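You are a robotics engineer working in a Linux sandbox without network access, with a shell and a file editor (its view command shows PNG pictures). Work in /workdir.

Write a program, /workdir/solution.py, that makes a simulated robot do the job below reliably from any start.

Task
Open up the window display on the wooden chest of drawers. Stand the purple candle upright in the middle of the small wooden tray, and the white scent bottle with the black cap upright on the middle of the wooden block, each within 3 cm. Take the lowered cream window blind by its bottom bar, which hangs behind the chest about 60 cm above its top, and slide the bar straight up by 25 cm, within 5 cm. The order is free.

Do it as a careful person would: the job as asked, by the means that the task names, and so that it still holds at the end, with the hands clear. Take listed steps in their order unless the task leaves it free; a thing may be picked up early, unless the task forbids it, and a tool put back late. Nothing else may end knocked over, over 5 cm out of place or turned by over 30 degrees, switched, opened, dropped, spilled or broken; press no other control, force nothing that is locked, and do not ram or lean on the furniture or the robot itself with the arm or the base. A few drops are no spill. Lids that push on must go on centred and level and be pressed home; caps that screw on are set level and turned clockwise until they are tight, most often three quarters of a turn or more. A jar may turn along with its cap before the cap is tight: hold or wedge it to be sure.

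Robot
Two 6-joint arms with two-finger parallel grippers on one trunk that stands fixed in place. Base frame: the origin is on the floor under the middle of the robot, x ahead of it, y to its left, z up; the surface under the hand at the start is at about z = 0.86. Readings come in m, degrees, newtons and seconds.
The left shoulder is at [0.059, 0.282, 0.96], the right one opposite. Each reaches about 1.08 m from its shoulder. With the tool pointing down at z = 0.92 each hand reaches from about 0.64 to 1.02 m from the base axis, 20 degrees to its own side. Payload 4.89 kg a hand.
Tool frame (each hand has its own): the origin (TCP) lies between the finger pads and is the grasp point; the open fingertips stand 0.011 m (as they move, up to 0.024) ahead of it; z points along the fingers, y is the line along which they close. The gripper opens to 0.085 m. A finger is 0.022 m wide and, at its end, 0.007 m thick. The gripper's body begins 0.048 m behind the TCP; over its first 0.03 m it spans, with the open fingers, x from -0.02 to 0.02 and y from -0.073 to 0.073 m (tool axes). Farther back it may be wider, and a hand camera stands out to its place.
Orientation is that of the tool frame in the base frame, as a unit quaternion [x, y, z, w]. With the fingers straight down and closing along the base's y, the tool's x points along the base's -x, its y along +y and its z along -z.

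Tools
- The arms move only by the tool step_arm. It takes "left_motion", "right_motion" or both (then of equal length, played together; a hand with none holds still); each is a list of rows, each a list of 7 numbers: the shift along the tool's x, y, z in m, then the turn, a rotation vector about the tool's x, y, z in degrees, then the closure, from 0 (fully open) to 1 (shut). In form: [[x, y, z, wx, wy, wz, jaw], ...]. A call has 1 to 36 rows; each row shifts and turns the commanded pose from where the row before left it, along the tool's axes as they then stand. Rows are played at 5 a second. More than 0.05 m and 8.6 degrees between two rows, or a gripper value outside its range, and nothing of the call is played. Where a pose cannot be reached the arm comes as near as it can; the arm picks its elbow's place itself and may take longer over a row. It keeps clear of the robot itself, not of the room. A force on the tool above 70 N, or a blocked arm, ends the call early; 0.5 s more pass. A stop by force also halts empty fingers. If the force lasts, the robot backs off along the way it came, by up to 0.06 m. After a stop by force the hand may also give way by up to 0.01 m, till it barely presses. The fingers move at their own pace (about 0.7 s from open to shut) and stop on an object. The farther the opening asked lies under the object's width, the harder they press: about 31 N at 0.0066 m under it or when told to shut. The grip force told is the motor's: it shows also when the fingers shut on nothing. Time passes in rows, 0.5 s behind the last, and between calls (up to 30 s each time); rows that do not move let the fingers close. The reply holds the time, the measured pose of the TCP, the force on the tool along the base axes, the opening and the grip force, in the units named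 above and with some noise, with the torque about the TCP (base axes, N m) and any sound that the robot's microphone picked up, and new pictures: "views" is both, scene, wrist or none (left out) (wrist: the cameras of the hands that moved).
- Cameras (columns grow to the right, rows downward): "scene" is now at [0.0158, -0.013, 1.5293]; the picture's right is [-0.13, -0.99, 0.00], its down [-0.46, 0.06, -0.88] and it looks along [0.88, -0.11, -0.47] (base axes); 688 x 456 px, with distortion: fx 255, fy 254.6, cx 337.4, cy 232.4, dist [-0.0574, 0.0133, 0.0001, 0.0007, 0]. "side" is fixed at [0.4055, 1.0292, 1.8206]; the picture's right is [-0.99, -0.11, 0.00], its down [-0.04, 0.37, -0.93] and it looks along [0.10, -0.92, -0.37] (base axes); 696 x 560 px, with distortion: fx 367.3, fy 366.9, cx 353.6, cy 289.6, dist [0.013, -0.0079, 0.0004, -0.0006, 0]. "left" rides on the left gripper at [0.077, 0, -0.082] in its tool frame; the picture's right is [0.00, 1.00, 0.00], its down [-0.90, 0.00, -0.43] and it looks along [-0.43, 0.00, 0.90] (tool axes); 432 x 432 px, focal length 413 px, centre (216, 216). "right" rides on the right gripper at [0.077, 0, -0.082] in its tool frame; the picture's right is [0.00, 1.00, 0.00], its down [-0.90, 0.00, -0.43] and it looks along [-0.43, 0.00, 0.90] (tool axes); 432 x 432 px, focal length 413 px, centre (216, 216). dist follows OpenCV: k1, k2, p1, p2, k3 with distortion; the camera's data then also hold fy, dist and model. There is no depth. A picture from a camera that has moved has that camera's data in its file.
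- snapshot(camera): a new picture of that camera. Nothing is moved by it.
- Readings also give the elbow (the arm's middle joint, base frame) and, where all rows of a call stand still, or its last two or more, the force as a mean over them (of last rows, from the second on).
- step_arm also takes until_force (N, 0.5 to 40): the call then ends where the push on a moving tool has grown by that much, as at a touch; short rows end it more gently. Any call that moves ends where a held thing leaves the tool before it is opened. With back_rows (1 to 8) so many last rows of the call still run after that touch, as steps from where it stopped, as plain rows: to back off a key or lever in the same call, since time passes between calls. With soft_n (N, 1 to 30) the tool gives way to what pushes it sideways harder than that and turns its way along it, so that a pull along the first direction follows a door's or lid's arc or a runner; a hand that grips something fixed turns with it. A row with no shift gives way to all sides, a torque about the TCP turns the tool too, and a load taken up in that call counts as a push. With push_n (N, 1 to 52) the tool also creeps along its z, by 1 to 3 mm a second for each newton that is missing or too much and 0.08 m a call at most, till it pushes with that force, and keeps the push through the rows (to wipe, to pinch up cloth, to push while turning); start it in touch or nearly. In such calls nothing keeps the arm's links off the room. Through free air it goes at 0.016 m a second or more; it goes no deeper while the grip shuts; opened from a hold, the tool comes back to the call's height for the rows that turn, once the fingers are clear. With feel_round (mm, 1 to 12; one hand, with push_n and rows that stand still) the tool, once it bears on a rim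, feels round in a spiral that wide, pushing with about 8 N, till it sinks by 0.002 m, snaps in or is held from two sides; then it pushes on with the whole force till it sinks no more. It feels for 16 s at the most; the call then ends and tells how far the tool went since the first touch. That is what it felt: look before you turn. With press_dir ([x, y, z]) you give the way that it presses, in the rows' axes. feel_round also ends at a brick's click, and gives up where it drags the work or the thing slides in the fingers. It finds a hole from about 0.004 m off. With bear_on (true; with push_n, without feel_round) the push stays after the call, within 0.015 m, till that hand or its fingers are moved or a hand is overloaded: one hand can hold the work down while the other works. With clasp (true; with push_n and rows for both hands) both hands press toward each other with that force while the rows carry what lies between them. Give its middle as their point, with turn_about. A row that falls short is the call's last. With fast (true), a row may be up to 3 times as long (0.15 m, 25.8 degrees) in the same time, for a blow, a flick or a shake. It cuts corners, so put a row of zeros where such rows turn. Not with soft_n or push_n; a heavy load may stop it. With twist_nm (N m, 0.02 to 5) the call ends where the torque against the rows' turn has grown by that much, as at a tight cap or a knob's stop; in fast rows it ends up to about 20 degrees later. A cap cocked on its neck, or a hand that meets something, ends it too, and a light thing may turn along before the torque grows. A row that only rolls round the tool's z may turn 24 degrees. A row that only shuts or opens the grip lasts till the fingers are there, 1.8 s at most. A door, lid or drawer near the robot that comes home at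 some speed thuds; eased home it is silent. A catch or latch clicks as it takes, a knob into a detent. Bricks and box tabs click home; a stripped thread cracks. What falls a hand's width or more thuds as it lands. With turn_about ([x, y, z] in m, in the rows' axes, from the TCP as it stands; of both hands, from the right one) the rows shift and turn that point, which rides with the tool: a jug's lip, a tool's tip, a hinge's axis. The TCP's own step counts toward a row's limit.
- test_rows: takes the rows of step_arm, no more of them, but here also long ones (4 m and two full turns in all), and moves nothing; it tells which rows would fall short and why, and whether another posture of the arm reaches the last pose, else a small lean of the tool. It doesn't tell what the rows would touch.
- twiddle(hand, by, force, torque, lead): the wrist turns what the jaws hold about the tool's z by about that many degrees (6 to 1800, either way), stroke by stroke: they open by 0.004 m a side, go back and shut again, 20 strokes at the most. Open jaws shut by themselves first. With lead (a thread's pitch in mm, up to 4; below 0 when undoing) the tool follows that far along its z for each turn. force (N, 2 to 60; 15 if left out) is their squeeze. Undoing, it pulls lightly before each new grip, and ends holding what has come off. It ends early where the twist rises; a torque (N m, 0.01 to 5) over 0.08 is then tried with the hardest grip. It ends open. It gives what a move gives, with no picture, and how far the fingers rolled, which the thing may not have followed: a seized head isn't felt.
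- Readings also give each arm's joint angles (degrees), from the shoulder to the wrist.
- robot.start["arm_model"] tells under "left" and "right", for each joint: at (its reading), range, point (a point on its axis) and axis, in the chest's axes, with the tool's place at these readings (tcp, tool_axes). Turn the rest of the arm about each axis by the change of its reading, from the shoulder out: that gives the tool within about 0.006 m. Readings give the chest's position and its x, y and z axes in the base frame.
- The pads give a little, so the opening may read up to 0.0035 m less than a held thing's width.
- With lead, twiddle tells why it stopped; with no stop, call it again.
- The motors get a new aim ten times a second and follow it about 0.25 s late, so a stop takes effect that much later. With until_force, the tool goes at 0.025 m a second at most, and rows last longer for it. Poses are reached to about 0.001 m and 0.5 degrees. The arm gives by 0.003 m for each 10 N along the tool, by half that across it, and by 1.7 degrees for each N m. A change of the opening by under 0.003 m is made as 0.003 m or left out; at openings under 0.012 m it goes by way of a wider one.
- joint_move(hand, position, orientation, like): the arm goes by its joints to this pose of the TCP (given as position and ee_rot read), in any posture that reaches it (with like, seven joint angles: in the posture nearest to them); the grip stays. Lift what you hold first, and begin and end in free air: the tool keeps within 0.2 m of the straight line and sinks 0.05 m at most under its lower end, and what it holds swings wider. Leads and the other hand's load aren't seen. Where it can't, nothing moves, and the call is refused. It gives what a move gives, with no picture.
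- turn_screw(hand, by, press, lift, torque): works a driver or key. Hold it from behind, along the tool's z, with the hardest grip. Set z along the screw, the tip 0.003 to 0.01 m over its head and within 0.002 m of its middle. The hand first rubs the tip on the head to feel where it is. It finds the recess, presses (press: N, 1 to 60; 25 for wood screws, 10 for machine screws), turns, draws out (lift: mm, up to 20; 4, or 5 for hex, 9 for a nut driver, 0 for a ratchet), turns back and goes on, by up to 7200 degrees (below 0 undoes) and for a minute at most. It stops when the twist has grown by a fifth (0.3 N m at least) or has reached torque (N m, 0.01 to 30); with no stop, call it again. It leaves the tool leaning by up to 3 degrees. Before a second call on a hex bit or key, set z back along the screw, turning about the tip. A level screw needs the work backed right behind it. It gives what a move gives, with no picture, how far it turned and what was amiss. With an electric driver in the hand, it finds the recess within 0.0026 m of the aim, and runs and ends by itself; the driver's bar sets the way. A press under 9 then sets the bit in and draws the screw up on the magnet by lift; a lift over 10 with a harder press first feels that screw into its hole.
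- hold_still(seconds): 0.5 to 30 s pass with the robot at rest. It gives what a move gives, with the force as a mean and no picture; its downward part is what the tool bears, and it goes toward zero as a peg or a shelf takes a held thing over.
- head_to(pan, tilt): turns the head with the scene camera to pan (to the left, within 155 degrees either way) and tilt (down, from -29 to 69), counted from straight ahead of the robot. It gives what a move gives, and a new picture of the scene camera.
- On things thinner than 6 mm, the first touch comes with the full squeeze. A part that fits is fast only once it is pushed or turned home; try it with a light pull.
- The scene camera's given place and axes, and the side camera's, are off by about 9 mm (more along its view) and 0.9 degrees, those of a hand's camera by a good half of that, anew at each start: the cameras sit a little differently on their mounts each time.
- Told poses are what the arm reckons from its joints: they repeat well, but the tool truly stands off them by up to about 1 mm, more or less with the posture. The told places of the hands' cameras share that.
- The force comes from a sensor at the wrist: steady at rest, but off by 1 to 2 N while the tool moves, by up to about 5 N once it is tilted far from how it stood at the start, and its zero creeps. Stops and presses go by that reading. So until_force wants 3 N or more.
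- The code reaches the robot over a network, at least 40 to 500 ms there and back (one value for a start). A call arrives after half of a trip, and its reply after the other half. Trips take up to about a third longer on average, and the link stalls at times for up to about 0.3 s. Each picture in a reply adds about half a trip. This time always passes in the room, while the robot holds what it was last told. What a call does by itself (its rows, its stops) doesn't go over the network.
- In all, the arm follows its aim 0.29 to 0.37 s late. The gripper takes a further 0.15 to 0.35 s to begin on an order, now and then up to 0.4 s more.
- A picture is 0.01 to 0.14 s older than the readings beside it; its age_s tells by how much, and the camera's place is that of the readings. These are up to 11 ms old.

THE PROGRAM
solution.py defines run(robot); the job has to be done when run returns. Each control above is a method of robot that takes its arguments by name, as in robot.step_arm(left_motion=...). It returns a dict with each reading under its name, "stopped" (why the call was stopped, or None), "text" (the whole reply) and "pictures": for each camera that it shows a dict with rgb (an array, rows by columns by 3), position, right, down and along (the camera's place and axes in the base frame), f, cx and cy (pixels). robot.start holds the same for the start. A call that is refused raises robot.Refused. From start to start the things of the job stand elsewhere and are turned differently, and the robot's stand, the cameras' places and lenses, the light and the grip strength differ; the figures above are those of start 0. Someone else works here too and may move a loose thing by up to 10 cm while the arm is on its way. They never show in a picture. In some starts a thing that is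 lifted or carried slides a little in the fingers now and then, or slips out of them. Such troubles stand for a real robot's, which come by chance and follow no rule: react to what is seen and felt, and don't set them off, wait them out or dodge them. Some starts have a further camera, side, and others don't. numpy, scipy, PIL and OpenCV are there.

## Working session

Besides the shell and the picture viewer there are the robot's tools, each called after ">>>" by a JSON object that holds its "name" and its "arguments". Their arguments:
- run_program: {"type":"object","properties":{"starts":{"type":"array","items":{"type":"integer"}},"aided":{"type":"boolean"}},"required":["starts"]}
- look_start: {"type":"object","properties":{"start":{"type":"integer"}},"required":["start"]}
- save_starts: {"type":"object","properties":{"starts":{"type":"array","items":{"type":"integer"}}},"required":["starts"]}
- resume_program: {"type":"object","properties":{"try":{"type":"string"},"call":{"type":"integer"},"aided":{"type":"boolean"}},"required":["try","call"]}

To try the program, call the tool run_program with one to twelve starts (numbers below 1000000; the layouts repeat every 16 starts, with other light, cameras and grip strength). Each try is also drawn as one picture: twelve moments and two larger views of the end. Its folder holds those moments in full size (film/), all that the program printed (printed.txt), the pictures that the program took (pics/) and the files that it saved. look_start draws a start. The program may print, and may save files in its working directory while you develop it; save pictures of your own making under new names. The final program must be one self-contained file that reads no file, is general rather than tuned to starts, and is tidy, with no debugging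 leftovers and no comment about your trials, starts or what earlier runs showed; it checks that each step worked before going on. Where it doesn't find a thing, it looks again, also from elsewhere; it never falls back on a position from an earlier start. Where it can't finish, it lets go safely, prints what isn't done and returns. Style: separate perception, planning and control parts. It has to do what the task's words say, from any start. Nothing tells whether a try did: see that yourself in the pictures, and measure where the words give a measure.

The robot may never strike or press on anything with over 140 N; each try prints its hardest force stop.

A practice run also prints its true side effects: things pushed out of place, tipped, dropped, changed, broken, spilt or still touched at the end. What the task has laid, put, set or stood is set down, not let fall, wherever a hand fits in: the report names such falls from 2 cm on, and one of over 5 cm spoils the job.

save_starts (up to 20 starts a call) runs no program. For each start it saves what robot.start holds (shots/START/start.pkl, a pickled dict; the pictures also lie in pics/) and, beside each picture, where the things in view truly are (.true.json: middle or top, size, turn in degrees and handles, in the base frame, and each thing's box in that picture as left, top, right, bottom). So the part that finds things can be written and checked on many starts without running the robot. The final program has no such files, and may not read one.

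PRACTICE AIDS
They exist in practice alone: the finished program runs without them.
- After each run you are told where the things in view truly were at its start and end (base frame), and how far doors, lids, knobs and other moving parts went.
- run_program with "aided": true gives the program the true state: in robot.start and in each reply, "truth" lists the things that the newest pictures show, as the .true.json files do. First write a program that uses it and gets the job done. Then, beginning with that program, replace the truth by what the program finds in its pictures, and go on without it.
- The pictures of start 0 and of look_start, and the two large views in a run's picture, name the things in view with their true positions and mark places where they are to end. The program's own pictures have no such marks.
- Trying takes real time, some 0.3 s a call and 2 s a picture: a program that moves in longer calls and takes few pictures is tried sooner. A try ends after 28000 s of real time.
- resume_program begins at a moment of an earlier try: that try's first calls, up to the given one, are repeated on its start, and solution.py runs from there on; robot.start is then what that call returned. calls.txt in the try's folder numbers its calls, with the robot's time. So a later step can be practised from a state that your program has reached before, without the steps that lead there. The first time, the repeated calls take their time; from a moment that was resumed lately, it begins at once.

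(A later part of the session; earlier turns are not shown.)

```bash
cd /workdir && cat dev/src/00_head.py dev/src/10_shapes.py
```

```text
"""Opens up the window display: raises the blind, stands the scent bottle on
the wooden block and the candle in the tray.

Perception fits models of the things to the hand and head cameras' pictures,
planning picks grasps and ways on a height map of the chest, and control moves
the left arm. Lengths are in metres and in the base frame unless said otherwise.
"""
import copy
from dataclasses import dataclass

import cv2
import numpy as np
from scipy.optimize import least_squares
from scipy.spatial.transform import Rotation

TOP_Z = 0.86            # the chest's top
BAR_ABOVE_TOP = 0.60    # about where the lowered bar hangs
BLIND_RISE = 0.25
AREA = ((0.20, 0.86), (-0.22, 0.64))    # x and y ranges searched for the things

UP = np.array([0.0, 0.0, 1.0])
TOOL_DOWN = np.diag([-1.0, 1.0, -1.0])
CAMERA_IN_TOOL = np.array([0.077, 0.0, -0.081])
MAX_OPENING = 0.085


def turn(axis, degrees):
    """Rotation matrix (or one for each angle) about 'x', 'y' or 'z'."""
    vectors = np.multiply.outer(np.radians(degrees), np.eye(3)["xyz".index(axis)])
    return Rotation.from_rotvec(vectors).as_matrix()


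def unit(v):
    return v / np.linalg.norm(v, axis=-1, keepdims=True)


def ramp(x, zero, one):
    """Goes from 0 at x = zero to 1 at x = one, and stays between them."""
    return np.clip((x - zero) / (one - zero), 0.0, 1.0)


def box_corners(xs, ys, zs):
    return np.array([[x, y, z] for x in xs for y in ys for z in zs])


@dataclass
class Pose:
    pos: np.ndarray
    rot: np.ndarray

    def apply(self, points):
        return np.asarray(points) @ self.rot.T + self.pos

    def shifted(self, by):
        return Pose(self.pos + by, self.rot)

    def inverse(self):
        return Pose(-self.pos @ self.rot, self.rot.T)

    def __matmul__(self, other):
        return Pose(self.apply(other.pos), self.rot @ other.rot)

    @property
    def tilt(self):
        """Degrees between the own z axis and the vertical."""
        return np.degrees(np.arccos(np.clip(self.rot[2, 2], -1.0, 1.0)))


# ---------------------------------------------------------------------------
# Models of the things
# ---------------------------------------------------------------------------

COLOURS = ("black", "white", "pale", "gold", "purple", "orange", "amber", "shade", "wood")
SHARP, ROUNDED, HOLLOW = range(3)


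def circle(radius, n=20):
    """Points on a circle and their outward normals."""
    angles = np.arange(n) * 2 * np.pi / n
    normals = np.c_[np.cos(angles), np.sin(angles), np.zeros(n)]
    return radius * normals, normals


def rectangle(half_x, half_y, n=6, span=0.8):
    """Points on the sides of a rectangle and their outward normals."""
    normals = np.repeat(circle(1.0, 4)[1].round(), n, axis=0)
    along = np.tile(np.linspace(-span, span, n), 4)[:, None] * np.cross(UP, normals)
    return (normals + along) * [half_x, half_y, 0.0], normals


class Shape:
    """A thing's edges, coloured spots and solid parts, about the middle of its foot.

    A sharp edge shows when either face beside it is turned to the camera, a
    rounded one when just one is, and a hollow one when both are.
    """

    def __init__(self, name, height, width, symmetry):
        self.name, self.height, self.width = name, height, width
        self.symmetry = symmetry    # least turn, in degrees, after which it looks the same
        self.edges = np.zeros((0, 13))
        self.spots = np.zeros((0, 7))
        self.solids = []

    def add_edges(self, points, tangents, face_a, face_b, kind):
        columns = np.broadcast_arrays(points, tangents, face_a, face_b)
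        self.edges = np.vstack([self.edges, np.c_[np.hstack(columns), np.full(len(points), kind)]])

    def add_rim(self, outline, z, level_face, side=1.0, kind=SHARP):
        points, normals = outline
        self.add_edges(points + z * UP, np.cross(UP, normals), level_face, side * normals, kind)

    def add_posts(self, outline, heights, spread, kind):
        """Upright edges whose two faces lie `spread` degrees beside the normal."""
        points, normals = outline
        for z in heights:
            self.add_edges(points + z * UP, UP, normals @ turn("z", spread),
                           normals @ turn("z", -spread), kind)

    def add_spots(self, colour, outline, heights, facing=None, side=1.0):
        points, normals = outline
        normals = side * normals if facing is None else np.broadcast_to(facing, points.shape)
        for z in heights:
            rows = np.c_[points + z * UP, normals, np.full(len(points), COLOURS.index(colour))]
            self.spots = np.vstack([self.spots, rows])

    def add_solid(self, points, foot, top):
        self.solids.append(np.vstack([points + foot * UP, points + top * UP]))

    def middle(self, pose):
        return pose.apply(UP * self.height / 2)


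def corners(half_x, half_y):
    points = box_corners((-half_x, half_x), (-half_y, half_y), (0.0,))
    return points, unit(np.sign(points))


def make_candle():
    shape = Shape("candle", height=0.085, width=0.076, symmetry=0)
    wall = circle(0.038)
    shape.add_rim(wall, 0.085, UP)
    shape.add_rim(circle(0.035), 0.085, UP, side=-1.0)
    shape.add_rim(circle(0.0345), 0.073, UP, side=-1.0, kind=HOLLOW)
    shape.add_rim(wall, 0.0, -UP)
    shape.add_posts(wall, (0.015, 0.035, 0.055, 0.075), 9.0, ROUNDED)
    for radius in (0.01, 0.022):
        shape.add_spots("white", circle(radius, 8), (0.073,), UP)
    shape.add_spots("purple", circle(0.0365, 14), (0.085,), UP)
    shape.add_spots("purple", circle(0.038, 12), (0.012, 0.042, 0.075))
    shape.add_spots("purple", circle(0.025, 8), (0.0,), -UP)
    shape.add_solid(wall[0], 0.0, 0.085)
    return shape


def make_bottle():
    shape = Shape("bottle", height=0.13, width=0.055, symmetry=90)
    body, cap = rectangle(0.027, 0.027, 5, 0.7), circle(0.0135, 14)
    shape.add_rim(body, 0.086, UP)
    shape.add_rim(body, 0.002, -UP)
    shape.add_posts(corners(0.0255, 0.0255), np.linspace(0.01, 0.078, 6), 45.0, ROUNDED)
    shape.add_rim(cap, 0.1295, UP)
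    shape.add_posts(cap, (0.098, 0.112, 0.124), 180 / 14, ROUNDED)
    shape.add_spots("white", rectangle(0.022, 0.022, 4, 0.85), (0.088,), UP)
    shape.add_spots("pale", rectangle(0.0275, 0.0275, 2, 0.6), (0.015, 0.045, 0.072))
    shape.add_spots("pale", rectangle(0.018, 0.018, 2), (0.0,), -UP)
    shape.add_spots("black", circle(0.008, 6), (0.13,), UP)
    shape.add_spots("black", circle(0.0135, 8), (0.114, 0.124))
    shape.add_spots("gold", circle(0.013, 8), (0.1,))
    shape.add_solid(corners(0.0275, 0.0275)[0], 0.0, 0.088)
    shape.add_solid(cap[0], 0.088, 0.13)
    return shape


def make_block():
    shape = Shape("block", height=0.09, width=0.12, symmetry=180)
    shape.add_rim(rectangle(0.064, 0.059, 8, 0.85), 0.09, UP)
    shape.add_rim(rectangle(0.065, 0.06, 8, 0.85), 0.0, -UP)
    shape.add_posts(corners(0.064, 0.059), (0.015, 0.035, 0.055, 0.075), 45.0, ROUNDED)
    shape.add_spots("orange", rectangle(0.052, 0.047, 4), (0.09,), UP)
    shape.add_spots("amber", rectangle(0.065, 0.06, 3, 0.7), (0.025, 0.065))
    shape.add_solid(corners(0.065, 0.06)[0], 0.0, 0.09)
    return shape


def make_tray():
    shape = Shape("tray", height=0.025, width=0.14, symmetry=180)
    shape.add_rim(rectangle(0.1, 0.07, 8), 0.024, UP)
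    shape.add_rim(rectangle(0.096, 0.066, 8), 0.023, UP, side=-1.0)
    shape.add_spots("shade", rectangle(0.095, 0.065, 6), (0.016,), side=-1.0)
    shape.add_spots("wood", rectangle(0.07, 0.045, 3), (0.004,), UP)
    shape.add_solid(corners(0.1, 0.07)[0], 0.0, 0.025)
    return shape


CANDLE, BOTTLE, BLOCK, TRAY = make_candle(), make_bottle(), make_block(), make_tray()
STAND_OF = {BOTTLE: BLOCK, CANDLE: TRAY}
SEAT_HEIGHT = {BLOCK: 0.09, TRAY: 0.004}
CUSHION_SEAM, CUSHION_TOP = 0.06, 0.12      # heights of a cushion's edge and middle

# The blind's bar, from the middle of its bow handle's rod.
BAR_FRONT, BAR_BACK, BAR_TOP, BAR_BOTTOM = 0.024, 0.038, 0.0155, -0.009
HANDLE_LENGTH, HANDLE_THICKNESS = 0.057, 0.008
WINDOW_BEHIND_HANDLE = 0.07


def finger_solids(opening):
    """Corners of the fingers and their knuckles in the tool frame."""
    half, tip = opening / 2, 0.024 - 0.013 * (opening / MAX_OPENING) ** 3
    return [box_corners((-0.013, 0.013), (side * (half - 0.001), side * (half + width)), zs)
            for side in (-1, 1)
            for width, zs in ((0.009, (tip + 0.001, -0.03)), (0.026, (tip - 0.015, -0.05)))]
```

```bash
cd /workdir && cat dev/src/20_perception.py
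```

```text
# ---------------------------------------------------------------------------
# Perception
# ---------------------------------------------------------------------------

DIRECTIONS = 12     # edge directions told apart
FOUND = 0.48        # least match that counts as a sighting
SURE = 0.58         # a match so good that other ways of lying need no trying


def log_colour(rgb, blur=0.8):
    """Per pixel: log of red over green, of blue over green, and of green."""
    logs = np.log(cv2.GaussianBlur(rgb.astype(np.float32), (0, 0), blur) + 8.0)
    return logs[..., 0] - logs[..., 1], logs[..., 2] - logs[..., 1], logs[..., 1]


class View:
    """A picture, the camera that took it, and the pixels that the hand hides."""

    def __init__(self, picture, correction=None):
        self.rgb = picture["rgb"]
        axes = np.array([picture["right"], picture["down"], picture["along"]]).T
        self.camera = Pose(np.array(picture["position"]), Rotation.from_matrix(axes).as_matrix())
        if correction is not None:
            self.camera = self.camera @ correction
        self.focal = np.array([picture["f"], picture.get("fy", picture["f"])])
        self.centre = np.array([picture["cx"], picture["cy"]])
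        self.distortion = picture.get("dist")
        self.clear = np.ones(self.rgb.shape[:2], np.uint8)
        self.wood = None
        self._maps = {}

    def project(self, points):
        local = (points - self.camera.pos) @ self.camera.rot
        xy = np.clip(local[..., :2] / np.maximum(local[..., 2:], 1e-3), -3.0, 3.0)
        if self.distortion is not None:
            r2 = (xy * xy).sum(-1, keepdims=True)
            xy = xy * (1 + self.distortion[0] * r2 + self.distortion[1] * r2 * r2)
        return xy * self.focal + self.centre

    def without(self, solids):
        """The same view, less the pixels that these solids cover."""
        view = copy.copy(self)
        view.clear = self.clear.copy()
        for points in solids:
            hull = cv2.convexHull(self.project(points).round().astype(np.int32))
            cv2.fillConvexPoly(view.clear, hull, 0)
            cv2.polylines(view.clear, [hull], True, 0, 3)
        return view

    def shows(self, pixels):
        rows, columns = self.clear.shape
        u, v = pixels[..., 0], pixels[..., 1]
        inside = (u >= 1) & (u < columns - 2) & (v >= 1) & (v < rows - 2)
        return inside & (self.clear[(v * inside).astype(int), (u * inside).astype(int)] > 0)

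    def sample(self, image, points):
        """The image's values at a 2-d grid of points, nan where they don't show."""
        pixels = self.project(points).astype(np.float32)
        values = cv2.remap(image, pixels[..., 0], pixels[..., 1], cv2.INTER_LINEAR)
        values[~self.shows(pixels)] = np.nan
        return values

    def wood_colour(self):
        """The colour of the chest's top, to which all other colours are referred."""
        xs, ys = np.meshgrid(np.arange(*AREA[0], 0.005), np.arange(*AREA[1], 0.005))
        points = np.dstack([xs, ys, np.full_like(xs, TOP_Z)])
        red, blue, _ = (self.sample(c, points) for c in log_colour(self.rgb))
        brown = red - blue > np.nanpercentile(red - blue, 55)
        return np.median(red[brown]), np.median(blue[brown])

    def colours(self):
        """How well each pixel matches each of COLOURS, from 0 to 1."""
        red, blue, light = log_colour(self.rgb)
        red, blue = red - self.wood[0], blue - self.wood[1]
        wood = ramp(abs(red), 0.14, 0.08) * ramp(abs(blue), 0.17, 0.1)
        light = light - np.median(light[wood > 0.5] if (wood > 0.5).mean() > 0.02 else light)
        grey = ramp(blue - red, 0.12, 0.28) * ramp(blue + red, 0.26, 0.14)
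        maps = {
            "black": ramp(light, -0.1, -0.35) * ramp(blue - red, 0.0, 0.12) * ramp(red, 0.03, -0.03),
            "white": grey * ramp(light, -0.45, -0.1),
            "pale": ramp(blue - red, 0.0, 0.18) * ramp(blue + red, 0.26, 0.14) * ramp(light, -0.8, -0.4),
            "gold": ramp(blue, 0.0, -0.15) * ramp(red, 0.2, 0.1),
            "purple": ramp(blue + red, 0.08, 0.25) * ramp(blue, 0.05, 0.2) * ramp(red, 0.22, 0.14),
            "orange": ramp(red - blue, -0.04, 0.1) * ramp(blue + red, 0.2, 0.1),
            "amber": ramp(red - blue, 0.15, 0.45),
            "shade": ramp(red - blue, 0.0, 0.15) * ramp(light, -0.1, -0.4),
            "wood": wood,
        }
        return np.array([maps[name] for name in COLOURS], np.float32)

    def edges(self):
        """For each direction, how clearly an edge runs that way, from 0 to 1."""
        red, blue, _ = log_colour(self.rgb, 1.2)
        gradients = [[weight * cv2.Sobel(channel, cv2.CV_32F, dx, 1 - dx) / 8 for dx in (1, 0)]
                     for channel, weight in ((log_colour(self.rgb)[2], 1.0), (red, 2.5), (blue, 2.0))]
        strengths = []
        for angle in np.arange(DIRECTIONS) * np.pi / DIRECTIONS:
            across = np.sqrt(sum((gy * np.cos(angle) - gx * np.sin(angle)) ** 2 for gx, gy in gradients))
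            strengths.append(across / (across + 0.04))
        strengths = np.array(strengths, np.float32)
        return np.maximum(strengths - 0.7 * np.roll(strengths, DIRECTIONS // 2, axis=0), 0.0)

    def maps(self, slack):
        """Edge and colour maps that forgive a miss of about `slack` pixels."""
        if slack not in self._maps:
            if slack == 0:
                self._maps[0] = self.edges(), self.colours()
            else:
                edges, colours = self.maps(0)
                kernel = cv2.getStructuringElement(cv2.MORPH_ELLIPSE, (slack + 1, slack + 1))
                self._maps[slack] = (
                    np.array([cv2.GaussianBlur(cv2.dilate(m, kernel), (0, 0), slack / 2) for m in edges]),
                    np.array([cv2.GaussianBlur(m, (0, 0), slack / 3) for m in colours]))
        return self._maps[slack]


def look_up(maps, layer, pixels):
    """Bilinear values of maps[layer] at the pixels."""
    _, rows, columns = maps.shape
    u, v = np.clip(pixels[..., 0], 0, columns - 1.001), np.clip(pixels[..., 1], 0, rows - 1.001)
    iu, iv = u.astype(int), v.astype(int)
    du, dv = u - iu, v - iv
    at, flat = (layer * rows + iv) * columns + iu, maps.ravel()
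    return ((flat[at] * (1 - du) + flat[at + 1] * du) * (1 - dv)
            + (flat[at + columns] * (1 - du) + flat[at + columns + 1] * du) * dv)


def match_in_view(shape, view, positions, rotations, slack):
    """For many poses: how well the shape matches, and which part of it is in view."""
    distance = np.linalg.norm(positions.mean(0) - view.camera.pos)
    pixels_off = slack * view.focal[0] / distance
    edge_maps, colour_maps = view.maps(0 if pixels_off < 1.4 else 2 ** round(np.log2(min(pixels_off, 32))))
    eye = np.einsum("nji,nj->ni", rotations, view.camera.pos - positions)
    back = rotations.transpose(0, 2, 1)

    def pixels_of(points):
        return view.project(points @ back + positions[:, None])

    def facing(points, normals):
        return (eye @ normals.T - (points * normals).sum(1)) / np.linalg.norm(eye, axis=1)[:, None]

    points, tangents, face_a, face_b, kind = np.split(shape.edges, (3, 6, 9, 12), axis=1)
    front_a, front_b = facing(points, face_a) > 0, facing(points, face_b) > 0
    due = np.choose(kind[:, 0].astype(int), [front_a | front_b, front_a ^ front_b, front_a & front_b])
    pixels = pixels_of(points)
    run = pixels_of(points + 1e-3 * tangents) - pixels
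    direction = np.round(np.arctan2(run[..., 1], run[..., 0]) * DIRECTIONS / np.pi).astype(int)
    seen = due & view.shows(pixels)
    edge_match = (look_up(edge_maps, direction % DIRECTIONS, pixels) * seen).sum(1) / (seen.sum(1) + 2)
    in_view = seen.sum(1) / (due.sum(1) + 1e-9)

    points, normals, colour = np.split(shape.spots, (3, 6), axis=1)
    colour = colour[:, 0].astype(int)
    pixels = pixels_of(points)
    weight = ramp(facing(points, normals), 0.05, 0.5) * view.shows(pixels)
    member = (colour[:, None] == np.unique(colour)).astype(float)
    hits, totals = (look_up(colour_maps, colour, pixels) * weight) @ member, weight @ member
    counts = np.minimum(totals / 3, 1.0)
    colour_match = (hits / (totals + 1e-9) * counts).sum(1) / np.maximum(counts.sum(1), 1.0)
    return np.sqrt(edge_match * colour_match), in_view


def match(shape, views, positions, rotations, slack):
    """Mean match over the views; a pose that is mostly out of sight loses."""
    scores = []
    for i in range(0, len(positions), 1500):
        parts = [match_in_view(shape, view, positions[i:i + 1500], rotations[i:i + 1500], slack)
                 for view in views]
        scores.append(sum(fit * part for fit, part in parts)
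                      / np.maximum(sum(part for _, part in parts), 0.7))
    return np.concatenate(scores)


@dataclass
class Sighting:
    pose: Pose
    score: float


def refine(shape, views, pose, shift, spin, rounds=14):
    """Improves a pose by trying ever smaller changes of it.

    shift (m) and spin (degrees) give the first changes' size along and about x, y and z.
    """
    random = np.random.default_rng(0)
    spread = np.r_[shift, np.radians(spin)]
    middle, rot = shape.middle(pose), pose.rot
    for _ in range(rounds):
        changes = random.standard_normal((90, 6)) * spread
        changes = np.vstack([changes, -changes])
        rotations = Rotation.from_rotvec(changes[:, 3:]).as_matrix() @ rot
        positions = middle + changes[:, :3] - rotations[:, :, 2] * shape.height / 2
        scores = match(shape, views, positions, rotations, slack=0.7 * spread[:3].max())
        best = changes[np.argsort(-scores)[:18]]
        middle = middle + best[:, :3].mean(0)
        rot = Rotation.from_rotvec(best[:, 3:].mean(0)).as_matrix() @ rot
        spread = 0.35 * spread + 0.65 * best.std(0)
    pose = Pose(middle - rot[:, 2] * shape.height / 2, rot)
    return Sighting(pose, match(shape, views, pose.pos[None], rot[None], slack=0.001)[0])


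def search(shape, views, rotations, foot_z, area=AREA, step=0.012, keep=4):
    """The best few places for the shape, turned in any of the given ways, within an area."""
    xs, ys = np.meshgrid(np.arange(*area[0], step), np.arange(*area[1], step))
    places = np.c_[xs.ravel(), ys.ravel(), np.full(xs.size, foot_z)]
    places = places[np.any([view.shows(view.project(places)) for view in views], axis=0)]
    if not len(places):
        return []
    rots = np.tile(rotations, (len(places), 1, 1))
    positions = np.repeat(places, len(rotations), axis=0)
    positions[:, :2] -= rots[:, :2, 2] * shape.height / 2
    scores = match(shape, views, positions, rots, slack=0.6 * step)
    found = []
    for _ in range(keep):
        best = np.argmax(scores)
        found.append(refine(shape, views, Pose(positions[best], rots[best]),
                            (step / 2, step / 2, 0.0), (0.0, 0.0, 8.0), rounds=9))
        scores[(np.linalg.norm(positions - positions[best], axis=1) < 0.025)
               & (rots[:, :, 0] @ rots[best, :, 0] > 0.9) & (rots[:, :, 2] @ rots[best, :, 2] > 0.9)] = -1.0
    return found


def standing(shape):
    return turn("z", np.arange(0.0, max(shape.symmetry, 1), 12.0))


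def lying():
    return turn("z", np.arange(0.0, 360.0, 20.0)) @ turn("y", 90.0)


def best_of(sightings):
    return max(sightings, key=lambda sighting: sighting.score, default=None)


def around(point, reach):
    return (point[0] - reach, point[0] + reach), (point[1] - reach, point[1] + reach)


def solids_of(poses):
    return [pose.apply(solid) for shape, pose in poses.items() for solid in shape.solids]


def find_stand(shape, views, area=AREA):
    """The pose of the tray or the block, or None."""
    best = best_of(search(shape, views, standing(shape), TOP_Z, area))
    return best.pose if best and best.score > FOUND else None


def find_loose(shape, views, block=None, area=AREA):
    """The pose of the candle or the bottle, be it standing, leaning or lying; or None."""
    guesses = search(shape, views, standing(shape), TOP_Z, area, keep=3)
    if block is not None:
        guesses += search(shape, views, standing(shape), TOP_Z + BLOCK.height,
                          around(block.pos, 0.07), keep=1)
    best = best_of(refine(shape, views, guess.pose, (0.002, 0.002, 0.003), (3.0, 3.0, 3.0))
                   for guess in guesses)
    if best is None or best.score < SURE:
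        guesses += search(shape, views, lying(), TOP_Z + shape.width / 2, area, keep=4)
        guesses = sorted(guesses, key=lambda guess: -guess.score)[:5]
        loose = [refine(shape, views, guess.pose, (size,) * 3, (1500 * size,) * 3, rounds=24)
                 for guess in guesses for size in (0.004, 0.012)]
        best = best_of(loose + [best] * (best is not None))
    return best.pose if best and best.score > FOUND else None


def find_cushions(views, x_range, y_inside):
    """The y of the cushions' inner edges, to the right and to the left of y_inside."""
    ys = np.arange(*AREA[1], 0.004)
    grid_x, grid_y = np.meshgrid(np.arange(*x_range, 0.004), ys)
    points = np.dstack([grid_x, grid_y, np.full_like(grid_x, TOP_Z + CUSHION_SEAM)])
    wood = np.ma.masked_invalid([view.sample(view.maps(0)[1][COLOURS.index("wood")], points)
                                 for view in views]).max(0)
    covered = ((wood < 0.4).sum(1).filled(0) > 0.3 * wood.count(1)) & (wood.count(1) > 15)
    covered = np.convolve(covered, np.ones(5), "same") >= 3
    return (ys[covered & (ys < y_inside)].max(initial=ys[0]),
            ys[covered & (ys > y_inside)].min(initial=ys[-1]))


def camera_correction(view, tool):
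    """Where the hand camera truly sits, relative to its told place.

    Taken from the open fingertips, which stand dark against the plain blind.
    Returns None when they don't show as expected.
    """
    grey = cv2.resize(view.rgb.astype(np.float32).mean(2), None, fx=4, fy=4)
    rows, columns = grey.shape
    backdrop = np.median(grey[3 * rows // 4:, 2 * columns // 5:3 * columns // 5])
    _, _, boxes, _ = cv2.connectedComponentsWithStats((grey < 0.7 * backdrop).astype(np.uint8))
    tips = []
    for side in (-1, 1):
        fingers = [box for box in boxes[1:] if box[1] + box[3] == rows and box[1] > rows / 2
                   and np.sign(box[0] + box[2] / 2 - columns / 2) == side]
        if not fingers:
            return None
        left, top, width, _, _ = max(fingers, key=lambda box: box[4])
        tips.append([left + width * (side < 0), top])
    tips = np.array(tips) / 4 - 0.5
    # The points of each fingertip that bound its outline inward and toward the camera.
    inner = view.camera.inverse().apply(tool.apply([[-0.007, y, 0.01] for y in (-0.0427, 0.0427)]))
    outer = view.camera.inverse().apply(tool.apply([[0.0083, y, 0.01] for y in (-0.046, 0.046)]))

    def as_pose(x):
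        return Pose(x[:3], turn("z", np.degrees(x[3])))

    def misfit(x):
        a, b = as_pose(x).inverse().apply(inner), as_pose(x).inverse().apply(outer)
        return (np.c_[a[:, 0] / a[:, 2], b[:, 1] / b[:, 2]] * view.focal + view.centre - tips).ravel()

    solution = least_squares(misfit, np.zeros(4), x_scale=0.01).x
    plausible = np.abs(solution[:3]).max() < 0.035 and abs(solution[3]) < np.radians(3.0)
    return as_pose(solution) if plausible else None


def bar_profile(view):
    """Upward slopes of sight, and how clearly a long level edge lies at each."""
    slopes = np.arange(1.0, -0.6, -0.002)
    sideways, upward = np.meshgrid(np.linspace(-0.4, 0.4, 160), slopes)
    points = view.camera.pos + np.dstack([np.ones_like(upward), sideways, upward])
    rows = np.ma.masked_invalid([view.sample(c, points) for c in log_colour(view.rgb)])
    shown = rows[0].count(axis=1) > 60
    change = np.ma.median(rows[:, 2:] - rows[:, :-2], axis=2).filled(0.0) / 2
    strength = np.r_[0.0, np.linalg.norm(change * [[2.0], [2.0], [1.0]], axis=0), 0.0] * shown
    return slopes[::-1], strength[::-1]


def find_bar(views):
    """The middle of the blind's handle, or None.

    The bar is the highest pair of long level edges, under the plain cloth; the
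    views from different heights give its distance.
    """
    xs, zs = np.meshgrid(np.arange(0.5, 1.0, 0.001), np.arange(1.25, 1.9, 0.0005))
    fits = []
    for view in views:
        slopes, strength = bar_profile(view)
        strength = cv2.GaussianBlur(strength[:, None], (1, 0), 0, sigmaY=1.2)[:, 0]
        strength = strength / (strength + 0.012)
        anything_above = np.maximum.accumulate(strength[::-1])[::-1]

        def slope(dx, dz):
            return (zs + dz - view.camera.pos[2]) / np.maximum(xs + dx - view.camera.pos[0], 0.01)

        top = np.maximum(slope(BAR_FRONT, BAR_TOP), slope(BAR_BACK, BAR_TOP))
        bottom = np.minimum(slope(BAR_FRONT, BAR_BOTTOM), slope(BAR_BACK, BAR_BOTTOM))
        fits.append(np.interp(slope(BAR_FRONT, BAR_TOP), slopes, strength)
                    + np.interp(bottom, slopes, strength)
                    - 1.5 * np.interp(top + 0.02, slopes, anything_above))
    best = np.unravel_index(np.argmax(sum(fits)), xs.shape)
    if min(fit[best] for fit in fits) < 0.4:
        return None
    y = find_handle(views, xs[best], zs[best])
    return None if y is None else np.array([xs[best], y, zs[best]])


def find_handle(views, x, z):
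    """Where along the bar its otherwise even face is broken by the handle."""
    step = 0.001
    ys = np.arange(*AREA[1], step)
    grid_y, grid_z = np.meshgrid(ys, z + np.arange(BAR_BOTTOM + 0.003, BAR_TOP - 0.003, step))
    points = np.dstack([np.full_like(grid_y, x + BAR_FRONT), grid_y, grid_z])
    unevenness = []
    for view in views:
        face = np.ma.masked_invalid(view.sample(log_colour(view.rgb)[2], points))
        change = face[2:] - face[:-2]
        change -= np.ma.median(change, axis=1)[:, None]
        unevenness.append(np.minimum(abs(change), 0.05).mean(0))
    unevenness = np.ma.array(unevenness).mean(0)
    if not unevenness.count():
        return None
    level = np.ma.median(unevenness)
    length = round(HANDLE_LENGTH / step)
    response = np.convolve(unevenness.filled(level), np.ones(length) / length, "same")
    best = np.argmax(response)
    return ys[best] if response[best] > max(1.6 * level, level + 0.006) else None
```

```bash
cd /workdir && cat dev/src/30_planning.py dev/src/40_control.py
```

```text
# ---------------------------------------------------------------------------
# Planning
# ---------------------------------------------------------------------------

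GRIP_HEIGHT = {CANDLE: 0.058, BOTTLE: 0.089}    # of the TCP over the foot, taken from above
SLANTED_GRIP = {CANDLE: (0.05, 0.01), BOTTLE: (0.056, 0.005)}   # height, and way back from the axis
STANDOFF = 0.075        # the last, straight part of the way to a grip
CARRY_MARGIN = 0.022
MARGINS = (0.024, 0.018, 0.012, 0.006, 0.0)
TRAVEL_Z = TOP_Z + BLOCK.height + BOTTLE.height + 0.04      # clear of everything on the chest


class Terrain:
    """A height map of the chest's top with the things, the cushions and the window."""

    CELL = 0.004
    ORIGIN = np.array([-0.2, -0.5])

    def __init__(self, poses, cushions, window_x):
        xs, ys = np.meshgrid(self.ORIGIN[0] + self.CELL * np.arange(320),
                             self.ORIGIN[1] + self.CELL * np.arange(380))
        inside = np.maximum(cushions[0] - ys, ys - cushions[1])
        heights = np.where(inside > 0, np.minimum(CUSHION_SEAM + 0.8 * inside, CUSHION_TOP), 0.0)
        heights[xs > window_x] = 2.0
        for solid in solids_of(poses):
            footprint = np.zeros(heights.shape, np.uint8)
            cv2.fillConvexPoly(footprint, cv2.convexHull(self.cells(solid)), 1)
            heights = np.maximum(heights, footprint * (solid[:, 2].max() - TOP_Z))
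        self.heights = heights.astype(np.float32)
        self.cushions = cushions
        self._grown = {}

    def cells(self, points):
        return np.round((points[..., :2] - self.ORIGIN) / self.CELL).astype(np.int32)

    def rise_needed(self, points, margin, over_top=0.003):
        """By how much the points must rise to keep the margin; negative if they have room."""
        if margin not in self._grown:
            size = 2 * round(margin / self.CELL) + 1
            self._grown[margin] = cv2.dilate(
                self.heights, cv2.getStructuringElement(cv2.MORPH_ELLIPSE, (size, size)))
        cells = np.clip(self.cells(points), 0, np.array(self.heights.shape[::-1]) - 1)
        heights = self._grown[margin][cells[..., 1], cells[..., 0]]
        return (TOP_Z + np.where(heights > 0, heights + margin, over_top) - points[..., 2]).max(-1)

    def clearance(self, points):
        """The widest of MARGINS that the points keep, or a negative depth of collision."""
        for margin in MARGINS:
            rise = self.rise_needed(points, margin)
            if rise <= 0:
                return margin
        return -rise


class ArmBody:
    """Points on the surface of the left hand and wrist, for any pose of the tool."""

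    def __init__(self, start):
        model = start["arm_model"]["left"]
        points, axes = np.array(model["point"]), np.array(model["axis"])
        self.base = points[0, :2] + start["chest position"][:2]
        self.hand_length = (points[5] - model["tcp"]) @ axes[6]
        self.wrist_length = (points[6] - points[5]) @ axes[5]
        self.wrist_offset = (points[0] - points[5]) @ axes[1]
        self.ball = 0.06 * unit(np.delete(box_corners(*[(-1, 0, 1)] * 3), 13, axis=0))
        camera = CAMERA_IN_TOOL + 0.022 * box_corners(*[(-1, 0, 1)] * 3)
        palm = box_corners((-0.02, 0.02), np.linspace(-0.073, 0.073, 7), (-0.048,))
        barrel = [circle(0.045, 10)[0] - z * UP for z in (0.078, 0.12, 0.16)]
        self.hand = np.vstack([camera, palm, *barrel])

    def points(self, tool, opening):
        wrist = tool.apply(-self.hand_length * UP)
        reach = wrist[:2] - self.base
        pan = np.arctan2(reach[1], reach[0]) + np.arcsin(min(self.wrist_offset / np.hypot(*reach), 1.0))
        across = np.array([-np.sin(pan), np.cos(pan), 0.0])
        bend = wrist - self.wrist_length * unit(np.cross(tool.rot[:, 2], across))
        joints = np.array([wrist, bend, bend + 0.5 * self.wrist_offset * across,
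                           bend + self.wrist_offset * across])
        return np.vstack([tool.apply(np.vstack([self.hand, *finger_solids(opening)])),
                          (joints[:, None] + self.ball).reshape(-1, 3)])


def opening_for(shape):
    return min(shape.width + 0.024, MAX_OPENING)


def backed_off(tool, by):
    return tool.shifted(-by * tool.rot[:, 2])


def degrees_between(rot_a, rot_b):
    return np.degrees(Rotation.from_matrix(rot_a.T @ rot_b).magnitude())


def room_at(tool, shape, terrain, body):
    """The hand's clearance on the straight way to or from a grip."""
    return terrain.clearance(np.vstack([body.points(backed_off(tool, by), opening_for(shape))
                                        for by in (0.0, STANDOFF / 2, STANDOFF)]))


def grips_for(shape, pose):
    """Tool poses in the thing's own frame by which it can be held."""
    if pose.tilt < 35:
        return [Pose(GRIP_HEIGHT[shape] * UP, rot @ TOOL_DOWN)
                for rot in turn("z", np.arange(0, 360, shape.symmetry or 10))]
    # Across a lying thing the fingers close level, and slant toward its top.
    level = np.degrees(np.arctan2(pose.rot[2, 1], pose.rot[2, 0]))
    if shape.symmetry:
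        level = shape.symmetry * round(level / shape.symmetry)
    height, back = SLANTED_GRIP[shape]
    return [backed_off(Pose(height * UP, turn("z", level) @ turn("y", slant) @ turn("z", roll) @ TOOL_DOWN), back)
            for slant in (35, 45, 55, 65) for roll in (0, 180)]


@dataclass
class Plan:
    grip: Pose          # the tool in the thing's frame
    pick: Pose          # the tool where it takes the thing
    place: Pose         # the tool where it lets go
    room: float
    cost: float


def best_place(shape, grip, seat, from_rot, terrain, body):
    """The tool pose that stands the held thing on the seat: (cost, room, pose)."""
    options = []
    for rot in turn("z", np.arange(0, 360, 10)):
        tool = Pose(seat, rot) @ grip
        awkward = degrees_between(TOOL_DOWN, tool.rot)
        if awkward < 115:
            room = room_at(tool, shape, terrain, body)
            cost = -room + 6e-5 * awkward + 3e-5 * degrees_between(from_rot, tool.rot)
            options.append((cost, room, tool))
    return min(options, key=lambda option: option[0])


def plan_moves(shape, pose, seat, terrain, body):
    """Ways to take the thing and stand it on the seat, the best first."""
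    picks = []
    for grip in grips_for(shape, pose):
        pick = pose @ grip
        awkward = degrees_between(TOOL_DOWN, pick.rot)
        if pick.rot[2, 2] < -0.55 and awkward < (115 if pose.tilt < 35 else 180):
            room = room_at(pick, shape, terrain, body)
            picks.append((-room + 8e-5 * awkward, room, grip, pick))
    plans = []
    for cost, room, grip, pick in sorted(picks, key=lambda option: option[0])[:6]:
        place_cost, place_room, place = best_place(shape, grip, seat, pick.rot, terrain, body)
        plans.append(Plan(grip, pick, place, min(room, place_room), cost + place_cost))
    return sorted((plan for plan in plans if plan.room >= 0), key=lambda plan: plan.cost)


def blend(rot_a, rot_b, shares):
    vector = Rotation.from_matrix(rot_a.T @ rot_b).as_rotvec()
    return rot_a @ Rotation.from_rotvec(np.multiply.outer(shares, vector)).as_matrix()


def carry_way(shape, grip, start, end, terrain, body):
    """Tool poses from over `start` to over `end`, and the way's cost.

    The thing goes round what stands between if it can, and no higher than it must.
    """
    held = grip.inverse().apply(np.vstack(shape.solids + [
        rectangle(shape.width / 2, shape.width / 2, 3, 0.4)[0] * 0.9]))
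    xs = np.linspace(start.pos[0], end.pos[0], 4)
    ys = np.arange(terrain.cushions[0] + 0.05, terrain.cushions[1] - 0.04, 0.045)
    turn_steps = int(degrees_between(start.rot, end.rot) / 7) + 1
    best = None
    for via in [(start.pos[:2] + end.pos[:2]) / 2] + [np.array([x, y]) for x in xs for y in ys]:
        legs = np.array([start.pos[:2], via, end.pos[:2]])
        run = np.r_[0.0, np.cumsum(np.linalg.norm(np.diff(legs, axis=0), axis=1))]
        if best and 0.03 * run[-1] > best[1]:
            continue
        along = np.linspace(0.0, run[-1], max(int(run[-1] / 0.015), turn_steps) + 2)
        tools = [Pose(np.array([np.interp(s, run, legs[:, 0]), np.interp(s, run, legs[:, 1]), 0.0]), rot)
                 for s, rot in zip(along, blend(start.rot, end.rot, np.linspace(0, 1, len(along))))]
        zs = np.maximum(
            terrain.rise_needed(np.array([tool.apply(held) for tool in tools]), CARRY_MARGIN, CARRY_MARGIN),
            terrain.rise_needed(np.array([body.points(tool, shape.width) for tool in tools]), 0.012))
        zs = np.minimum(zs, TRAVEL_Z + shape.height)
        zs[0], zs[-1] = max(zs[0], start.pos[2]), max(zs[-1], end.pos[2] + CARRY_MARGIN)
        zs = (zs - 2.5 * abs(along[:, None] - along)).max(1)
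        foot = zs + grip.inverse().pos @ end.rot[2] - TOP_Z
        cost = (0.03 + 10 * np.mean(foot ** 2)) * run[-1]
        if best is None or cost < best[1]:
            best = [tool.shifted(z * UP) for tool, z in zip(tools, zs)], cost
    return best


def at_travel_height(tool, body):
    """The same pose, raised until hand and wrist pass over everything on the chest."""
    return tool.shifted(UP * max(TRAVEL_Z - body.points(tool, MAX_OPENING)[:, 2].min(), 0.0))


# ---------------------------------------------------------------------------
# Control
# ---------------------------------------------------------------------------

FREE_STEP, CARRY_STEP, FINE_STEP = 0.04, 0.02, 0.004    # per row


class Hand:
    """Moves the left hand along straight lines and keeps its latest readings."""

    def __init__(self, robot):
        self.robot = robot
        self.reply = robot.start
        self.closure = 0.0

    @property
    def tool(self):
        return Pose(np.array(self.reply["left_position"]),
                    Rotation.from_quat(self.reply["left_ee_rot"]).as_matrix())

    @property
    def opening(self):
        return self.reply["left_width"]

    def holds(self, width, within):
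        return (self.closure == 1.0 and abs(self.opening - width) < within
                and self.reply["left_finger_force"] > 5.0)

    def rows(self, poses, step, degrees=8.0):
        rows, here = [], self.tool
        for there in poses:
            way = there.pos - here.pos
            spin = Rotation.from_matrix(here.rot.T @ there.rot).as_rotvec(degrees=True)
            n = int(max(np.linalg.norm(way) / step, np.linalg.norm(spin) / degrees)) + 1
            for rot in blend(here.rot, there.rot, np.arange(n) / n):
                rows.append([*map(float, way @ rot / n), *map(float, spin / n), self.closure])
            here = there
        return rows

    def play(self, rows, **options):
        for i in range(0, len(rows), 36):
            self.reply = self.robot.step_arm(left_motion=rows[i:i + 36], **options)
            if self.reply["stopped"]:
                return False
        return True

    def move(self, *poses, step=FREE_STEP, **options):
        """Goes through the poses; tells whether it came to the last without a stop."""
        return (self.play(self.rows(poses, step), **options)
                and np.linalg.norm(self.tool.pos - poses[-1].pos) < 0.015)

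    def reaches(self, *poses):
        reply = self.robot.test_rows(left_motion=self.rows(poses, step=1.0, degrees=60.0))
        return "fall short" not in reply["text"]

    def stay(self, **options):
        return self.play([[0.0] * 6 + [self.closure]], **options)

    def open(self, opening=MAX_OPENING):
        self.closure = float(1.0 - opening / MAX_OPENING)
        self.stay()

    def shut(self):
        self.closure = 1.0
        self.stay()


class Eyes:
    """Takes pictures with the hand and head cameras and turns them into views."""

    def __init__(self, robot, hand):
        self.robot, self.hand = robot, hand
        self.correction = None
        self.wood = {}

    def from_hand(self):
        self.hand.stay(views="wrist")
        tool = self.hand.tool
        picture = dict(self.hand.reply["pictures"]["left"], position=tool.apply(CAMERA_IN_TOOL))
        if self.correction is None and self.hand.opening > MAX_OPENING - 0.001:
            self.correction = camera_correction(View(picture), tool)
        view = View(picture, self.correction)
        view.wood = self.wood.get("left")
        return view.without([tool.apply(solid) for solid in finger_solids(self.hand.opening)])

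    def from_head(self):
        view = View(self.robot.snapshot(camera="scene")["pictures"]["scene"])
        self.learn_wood("scene", [view])
        return view

    def learn_wood(self, camera, views):
        if camera not in self.wood:
            self.wood[camera] = np.mean([view.wood_colour() for view in views], axis=0)
        for view in views:
            view.wood = self.wood[camera]

    def turn_head_to(self, point):
        x, y, z = point - self.robot.start["pictures"]["scene"]["position"]
        self.robot.head_to(pan=float(np.degrees(np.arctan2(y, x))),
                           tilt=float(np.degrees(np.arctan2(-z, np.hypot(x, y)))))
```

```bash
cd /workdir && cat dev/src/50_job.py
```

```text
# ---------------------------------------------------------------------------
# The job
# ---------------------------------------------------------------------------

TOOL_AT_BLIND = turn("y", -75.0) @ TOOL_DOWN                    # the camera looks nearly level
TOOL_ON_HANDLE = turn("x", 90.0) @ turn("y", -90.0) @ TOOL_DOWN     # the fingers close upright
HANDLE_OPENING = 0.045
CENTRED = 0.018         # a thing seen this near its stand's middle is left there
ATTEMPTS = 6


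class Setback(Exception):
    """A step didn't work; the hand is left where it may open."""


class Job:
    def __init__(self, robot):
        self.hand = Hand(robot)
        self.eyes = Eyes(robot, self.hand)
        self.body = ArmBody(robot.start)
        self.home = self.hand.tool
        self.handle = None      # the blind's handle as last seen
        self.poses = {}         # the things as last seen
        self.cushions = AREA[1]
        self.undone = {"blind", CANDLE.name, BOTTLE.name}

    # ----- the blind

    def look_for_handle(self, y, z):
        """Looks at the bar from two heights, and from other places if need be."""
        for dy, dz in ((0.0, 0.0), (-0.15, -0.06), (0.15, 0.06), (-0.3, 0.0), (0.0, -0.15)):
            views = []
            for height in (0.05, -0.1):
                place = np.array([self.home.pos[0] - 0.04, y + dy, z + dz + height])
                self.hand.move(Pose(place, TOOL_AT_BLIND))
                views.append(self.eyes.from_hand())
            handle = find_bar(views)
            if handle is not None:
                self.handle = handle
                return handle
        return None

    def slide_bar(self, handle, goal_z):
        hand = self.hand
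        grip = backed_off(Pose(handle, TOOL_ON_HANDLE), 0.006)
        hand.move(backed_off(grip, 0.1))
        hand.open(HANDLE_OPENING)
        hand.move(backed_off(grip, 0.04))
        if hand.move(grip, until_force=8.0):
            hand.shut()
            if hand.holds(HANDLE_THICKNESS, 0.005):
                hand.move(hand.tool.shifted(UP * (goal_z - handle[2])), step=0.012)
            hand.open(HANDLE_OPENING)
        hand.move(backed_off(hand.tool, 0.1))
        hand.open()

    def raise_blind(self):
        handle = self.look_for_handle(self.home.pos[1], TOP_Z + BAR_ABOVE_TOP)
        if handle is None:
            return
        goal_z = handle[2] + BLIND_RISE
        for _ in range(ATTEMPTS):
            self.slide_bar(handle, goal_z)
            handle = self.look_for_handle(handle[1], self.hand.tool.pos[2])
            if handle is None:
                return
            if abs(handle[2] - goal_z) < 0.025:
                self.undone.discard("blind")
                return

    # ----- looking at the chest

    @property
    def window_x(self):
        return (AREA[0][1] if self.handle is None else self.handle[0] + WINDOW_BEHIND_HANDLE)

    def terrain(self, without):
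        others = {shape: pose for shape, pose in self.poses.items() if shape is not without}
        return Terrain(others, self.cushions, self.window_x)

    def travel(self, tool):
        """Takes the empty hand to a pose, over everything on the chest."""
        self.hand.move(at_travel_height(self.hand.tool, self.body), at_travel_height(tool, self.body))

    def view_from(self, x, y, z):
        self.travel(Pose(np.array([x, y, z]), TOOL_DOWN))
        return self.eyes.from_hand()

    def hiding(self, views, *shapes):
        solids = solids_of({shape: self.poses[shape] for shape in shapes if shape in self.poses})
        return [view.without(solids) for view in views]

    def find_things(self, views):
        self.poses = {}
        block = find_stand(BLOCK, views)
        for shape in (CANDLE, BOTTLE):
            self.remember(shape, find_loose(shape, self.hiding(views, CANDLE), block))
        self.remember(BLOCK, find_stand(BLOCK, self.hiding(views, CANDLE, BOTTLE)))
        self.remember(TRAY, find_stand(TRAY, self.hiding(views, CANDLE, BOTTLE, BLOCK)))

    def remember(self, shape, pose):
        if pose is not None:
            self.poses[shape] = pose

    def survey(self):
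        """Finds the things from high up; adds views from elsewhere while one is missing."""
        x, z = min(self.window_x - 0.41, self.home.pos[0]), TOP_Z + 0.49
        views = []
        for places in (((x, 0.32), (x, 0.08)), ((x + 0.15, 0.08), (x + 0.15, 0.32)),
                       ((x, 0.52), (x - 0.05, 0.2), (x, -0.1))):
            views += [self.view_from(*place, z) for place in places]
            self.eyes.learn_wood("left", views)
            self.find_things(views)
            if len(self.poses) == 4:
                break
        if self.poses:
            middle = np.mean([pose.pos[1] for pose in self.poses.values()])
            self.cushions = find_cushions(self.hiding(views, *self.poses),
                                          (self.window_x - 0.38, self.window_x - 0.1), middle)

    def inspect(self, shape):
        """Looks at the thing's stand from near by; returns how far off its middle the thing stands."""
        stand = STAND_OF[shape]
        x, y, _ = self.poses[stand].pos
        views = [self.view_from(x - 0.08, y, TOP_Z + SEAT_HEIGHT[stand] + 0.3)]
        near = around((x, y), 0.12)
        if shape in self.poses and np.hypot(*(self.poses[shape].pos[:2] - (x, y))) < 0.07:
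            self.remember(shape, find_loose(shape, views, self.poses.get(BLOCK), near))
        pose = find_stand(stand, self.hiding(views, *(set(self.poses) - {stand, TRAY})), near)
        if pose is None:
            raise Setback(f"the {stand.name} isn't where it was")
        self.poses[stand] = pose
        offset = self.poses[shape].pos - self.seat(shape)
        if self.poses[shape].tilt > 9 or abs(offset[2]) > 0.02:
            return np.inf
        return np.hypot(*offset[:2])

    def seat(self, shape):
        stand = STAND_OF[shape]
        return self.poses[stand].pos + SEAT_HEIGHT[stand] * UP

    # ----- taking and standing a thing

    def plans(self, shape):
        return plan_moves(shape, self.poses[shape], self.seat(shape), self.terrain(shape), self.body)

    def choose_plan(self, shape):
        for plan in self.plans(shape):
            above = at_travel_height(backed_off(plan.pick, STANDOFF), self.body)
            if self.hand.reaches(above, plan.pick, plan.pick.shifted(0.1 * UP), plan.place):
                return plan
        raise Setback(f"the hand has no room at the {shape.name}")

    def sight(self, shape):
        """Finds the thing anew from where the hand is; returns how far it had moved."""
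        last = self.poses[shape]
        others = set(STAND_OF) - {shape}
        pose = find_loose(shape, self.hiding([self.eyes.from_hand()], *others),
                          self.poses.get(BLOCK), around(shape.middle(last), 0.12))
        if pose is None:
            raise Setback(f"the {shape.name} isn't where it was")
        self.poses[shape] = pose
        return np.linalg.norm(shape.middle(pose) - shape.middle(last))

    def approach(self, shape):
        """Brings the open hand right over the thing, following it if it is moved."""
        hand = self.hand
        hand.open(opening_for(shape))
        for _ in range(ATTEMPTS):
            plan = self.choose_plan(shape)
            self.travel(backed_off(plan.pick, STANDOFF))
            if self.sight(shape) > 0.015:
                continue
            plan = self.choose_plan(shape)
            if not hand.move(backed_off(plan.pick, STANDOFF), step=CARRY_STEP):
                raise Setback(f"the hand was stopped on its way to the {shape.name}")
            if self.sight(shape) < 0.005:
                return plan
        raise Setback(f"the {shape.name} doesn't stay put")

    def take(self, shape):
        """Grips the thing; returns the tool's pose in the thing's frame."""
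        hand = self.hand
        self.approach(shape)
        pose = self.poses[shape]
        if pose.tilt < 6:
            pose = Pose(pose.pos, turn("z", np.degrees(np.arctan2(pose.rot[1, 0], pose.rot[0, 0]))))
        grip = min(grips_for(shape, pose), key=lambda grip: degrees_between((pose @ grip).rot, hand.tool.rot))
        pick = pose @ grip
        hand.move(backed_off(pick, STANDOFF - 0.01), step=CARRY_STEP)
        if not hand.move(pick, until_force=6.0):
            raise Setback(f"the fingers met something beside the {shape.name}")
        hand.shut()
        if not hand.holds(shape.width, 0.006):
            raise Setback(f"the fingers didn't close on the {shape.name}")
        return grip

    def stand_from_head(self, stand, *hidden):
        view = self.eyes.from_head().without(hidden)
        return find_stand(stand, [view], around(self.poses[stand].pos, 0.14))

    def carry(self, shape, grip, seat):
        """Carries the held thing to just over the seat; returns the tool's pose for letting go."""
        hand, terrain = self.hand, self.terrain(shape)
        _, _, place = best_place(shape, grip, seat, hand.tool.rot, terrain, self.body)
        way, _ = carry_way(shape, grip, hand.tool, place, terrain, self.body)
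        arrived = hand.move(*way, step=CARRY_STEP)
        if not hand.holds(shape.width, 0.006):
            raise Setback(f"the {shape.name} slipped out")
        return place if arrived else None

    def lower(self, shape, place):
        """Lowers the held thing until it is borne; tells whether it met its seat."""
        hand = self.hand
        if hand.tool.pos[2] > place.pos[2] + 0.035:
            hand.move(place.shifted(0.03 * UP), step=CARRY_STEP)
        met = not hand.move(place.shifted(-0.012 * UP), step=FINE_STEP, until_force=4.0)
        if not hand.holds(shape.width, 0.006):
            raise Setback(f"the {shape.name} slipped out")
        return met

    def let_go(self, shape):
        self.hand.open(opening_for(shape))
        self.hand.move(backed_off(self.hand.tool, STANDOFF), step=CARRY_STEP)

    def stand_up(self, shape):
        """Takes the thing and stands it on the middle of its stand."""
        stand = STAND_OF[shape]
        # The head camera sits a little off, so only changes in what it sees are used.
        seen = self.stand_from_head(stand)
        grip = self.take(shape)
        source = self.poses[shape].pos * [1, 1, 0] + TOP_Z * UP
        for _ in range(3):
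            place = self.carry(shape, grip, self.seat(shape))
            if place is None:
                break
            held = solids_of({shape: self.hand.tool @ grip.inverse()})
            now = self.stand_from_head(stand, *held)
            if seen and now and np.linalg.norm(now.pos - seen.pos) > 0.012:
                self.poses[stand] = Pose(self.poses[stand].pos + now.pos - seen.pos, now.rot)
                seen = now
            elif self.lower(shape, place):
                self.poses[shape] = self.hand.tool @ grip.inverse()
                self.let_go(shape)
                return
        place = self.carry(shape, grip, source)
        if place is not None:
            self.lower(shape, place)
        raise Setback(f"the {shape.name} couldn't be brought onto the {stand.name}")

    def effort(self, shape):
        """How hard it is to move this thing now, with the other one where it is."""
        plans = self.plans(shape)
        if not plans:
            return np.inf
        return max(0.018 - plans[0].room, 0.0) + 0.004 * (shape is BOTTLE)

    def arrange(self):
        tries = dict.fromkeys(STAND_OF, 0)
        unsettled = set()       # things that were last let go by mishap
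        self.eyes.turn_head_to(np.array([np.mean(AREA[0]), np.mean(AREA[1]), TOP_Z]))
        self.survey()
        for _ in range(2 * ATTEMPTS + 2):
            shape = None
            try:
                due = self.things_due(unsettled)
                due = [shape for shape in due if tries[shape] < ATTEMPTS]
                if not due:
                    return
                shape = min(due, key=lambda shape: self.effort(shape) + 0.002 * (tries[shape] // 2))
                tries[shape] += 1
                self.inspect(shape)
                unsettled.add(shape)
                self.stand_up(shape)
                unsettled.discard(shape)
            except Setback as setback:
                print(f"Setback: {setback}; looking again.")
                if self.hand.tool.pos[2] < TRAVEL_Z:
                    self.let_go(shape or CANDLE)
                self.hand.open()
                self.survey()

    def things_due(self, unsettled):
        """The things in sight that don't yet stand as they should."""
        due = []
        for shape, stand in STAND_OF.items():
            self.undone.add(shape.name)
            if shape not in self.poses or stand not in self.poses:
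                continue
            near = np.linalg.norm(self.poses[shape].pos - self.seat(shape)) < 0.05
            offset = self.inspect(shape) if near else np.inf
            if offset < 0.027:
                self.undone.discard(shape.name)
            if offset > CENTRED or shape in unsettled:
                due.append(shape)
        return due

    def finish(self):
        self.travel(self.home.shifted(np.array([-0.08, 0.0, 0.05])))


def run(robot):
    job = Job(robot)
    try:
        job.raise_blind()
        job.arrange()
        job.finish()
    except robot.Refused as refusal:
        print(f"The robot refused a call: {refusal}")
    if job.undone:
        print("Not done:", ", ".join(sorted(job.undone)))
    else:
        print("The blind is up, the candle stands in the tray and the bottle on the block.")
```

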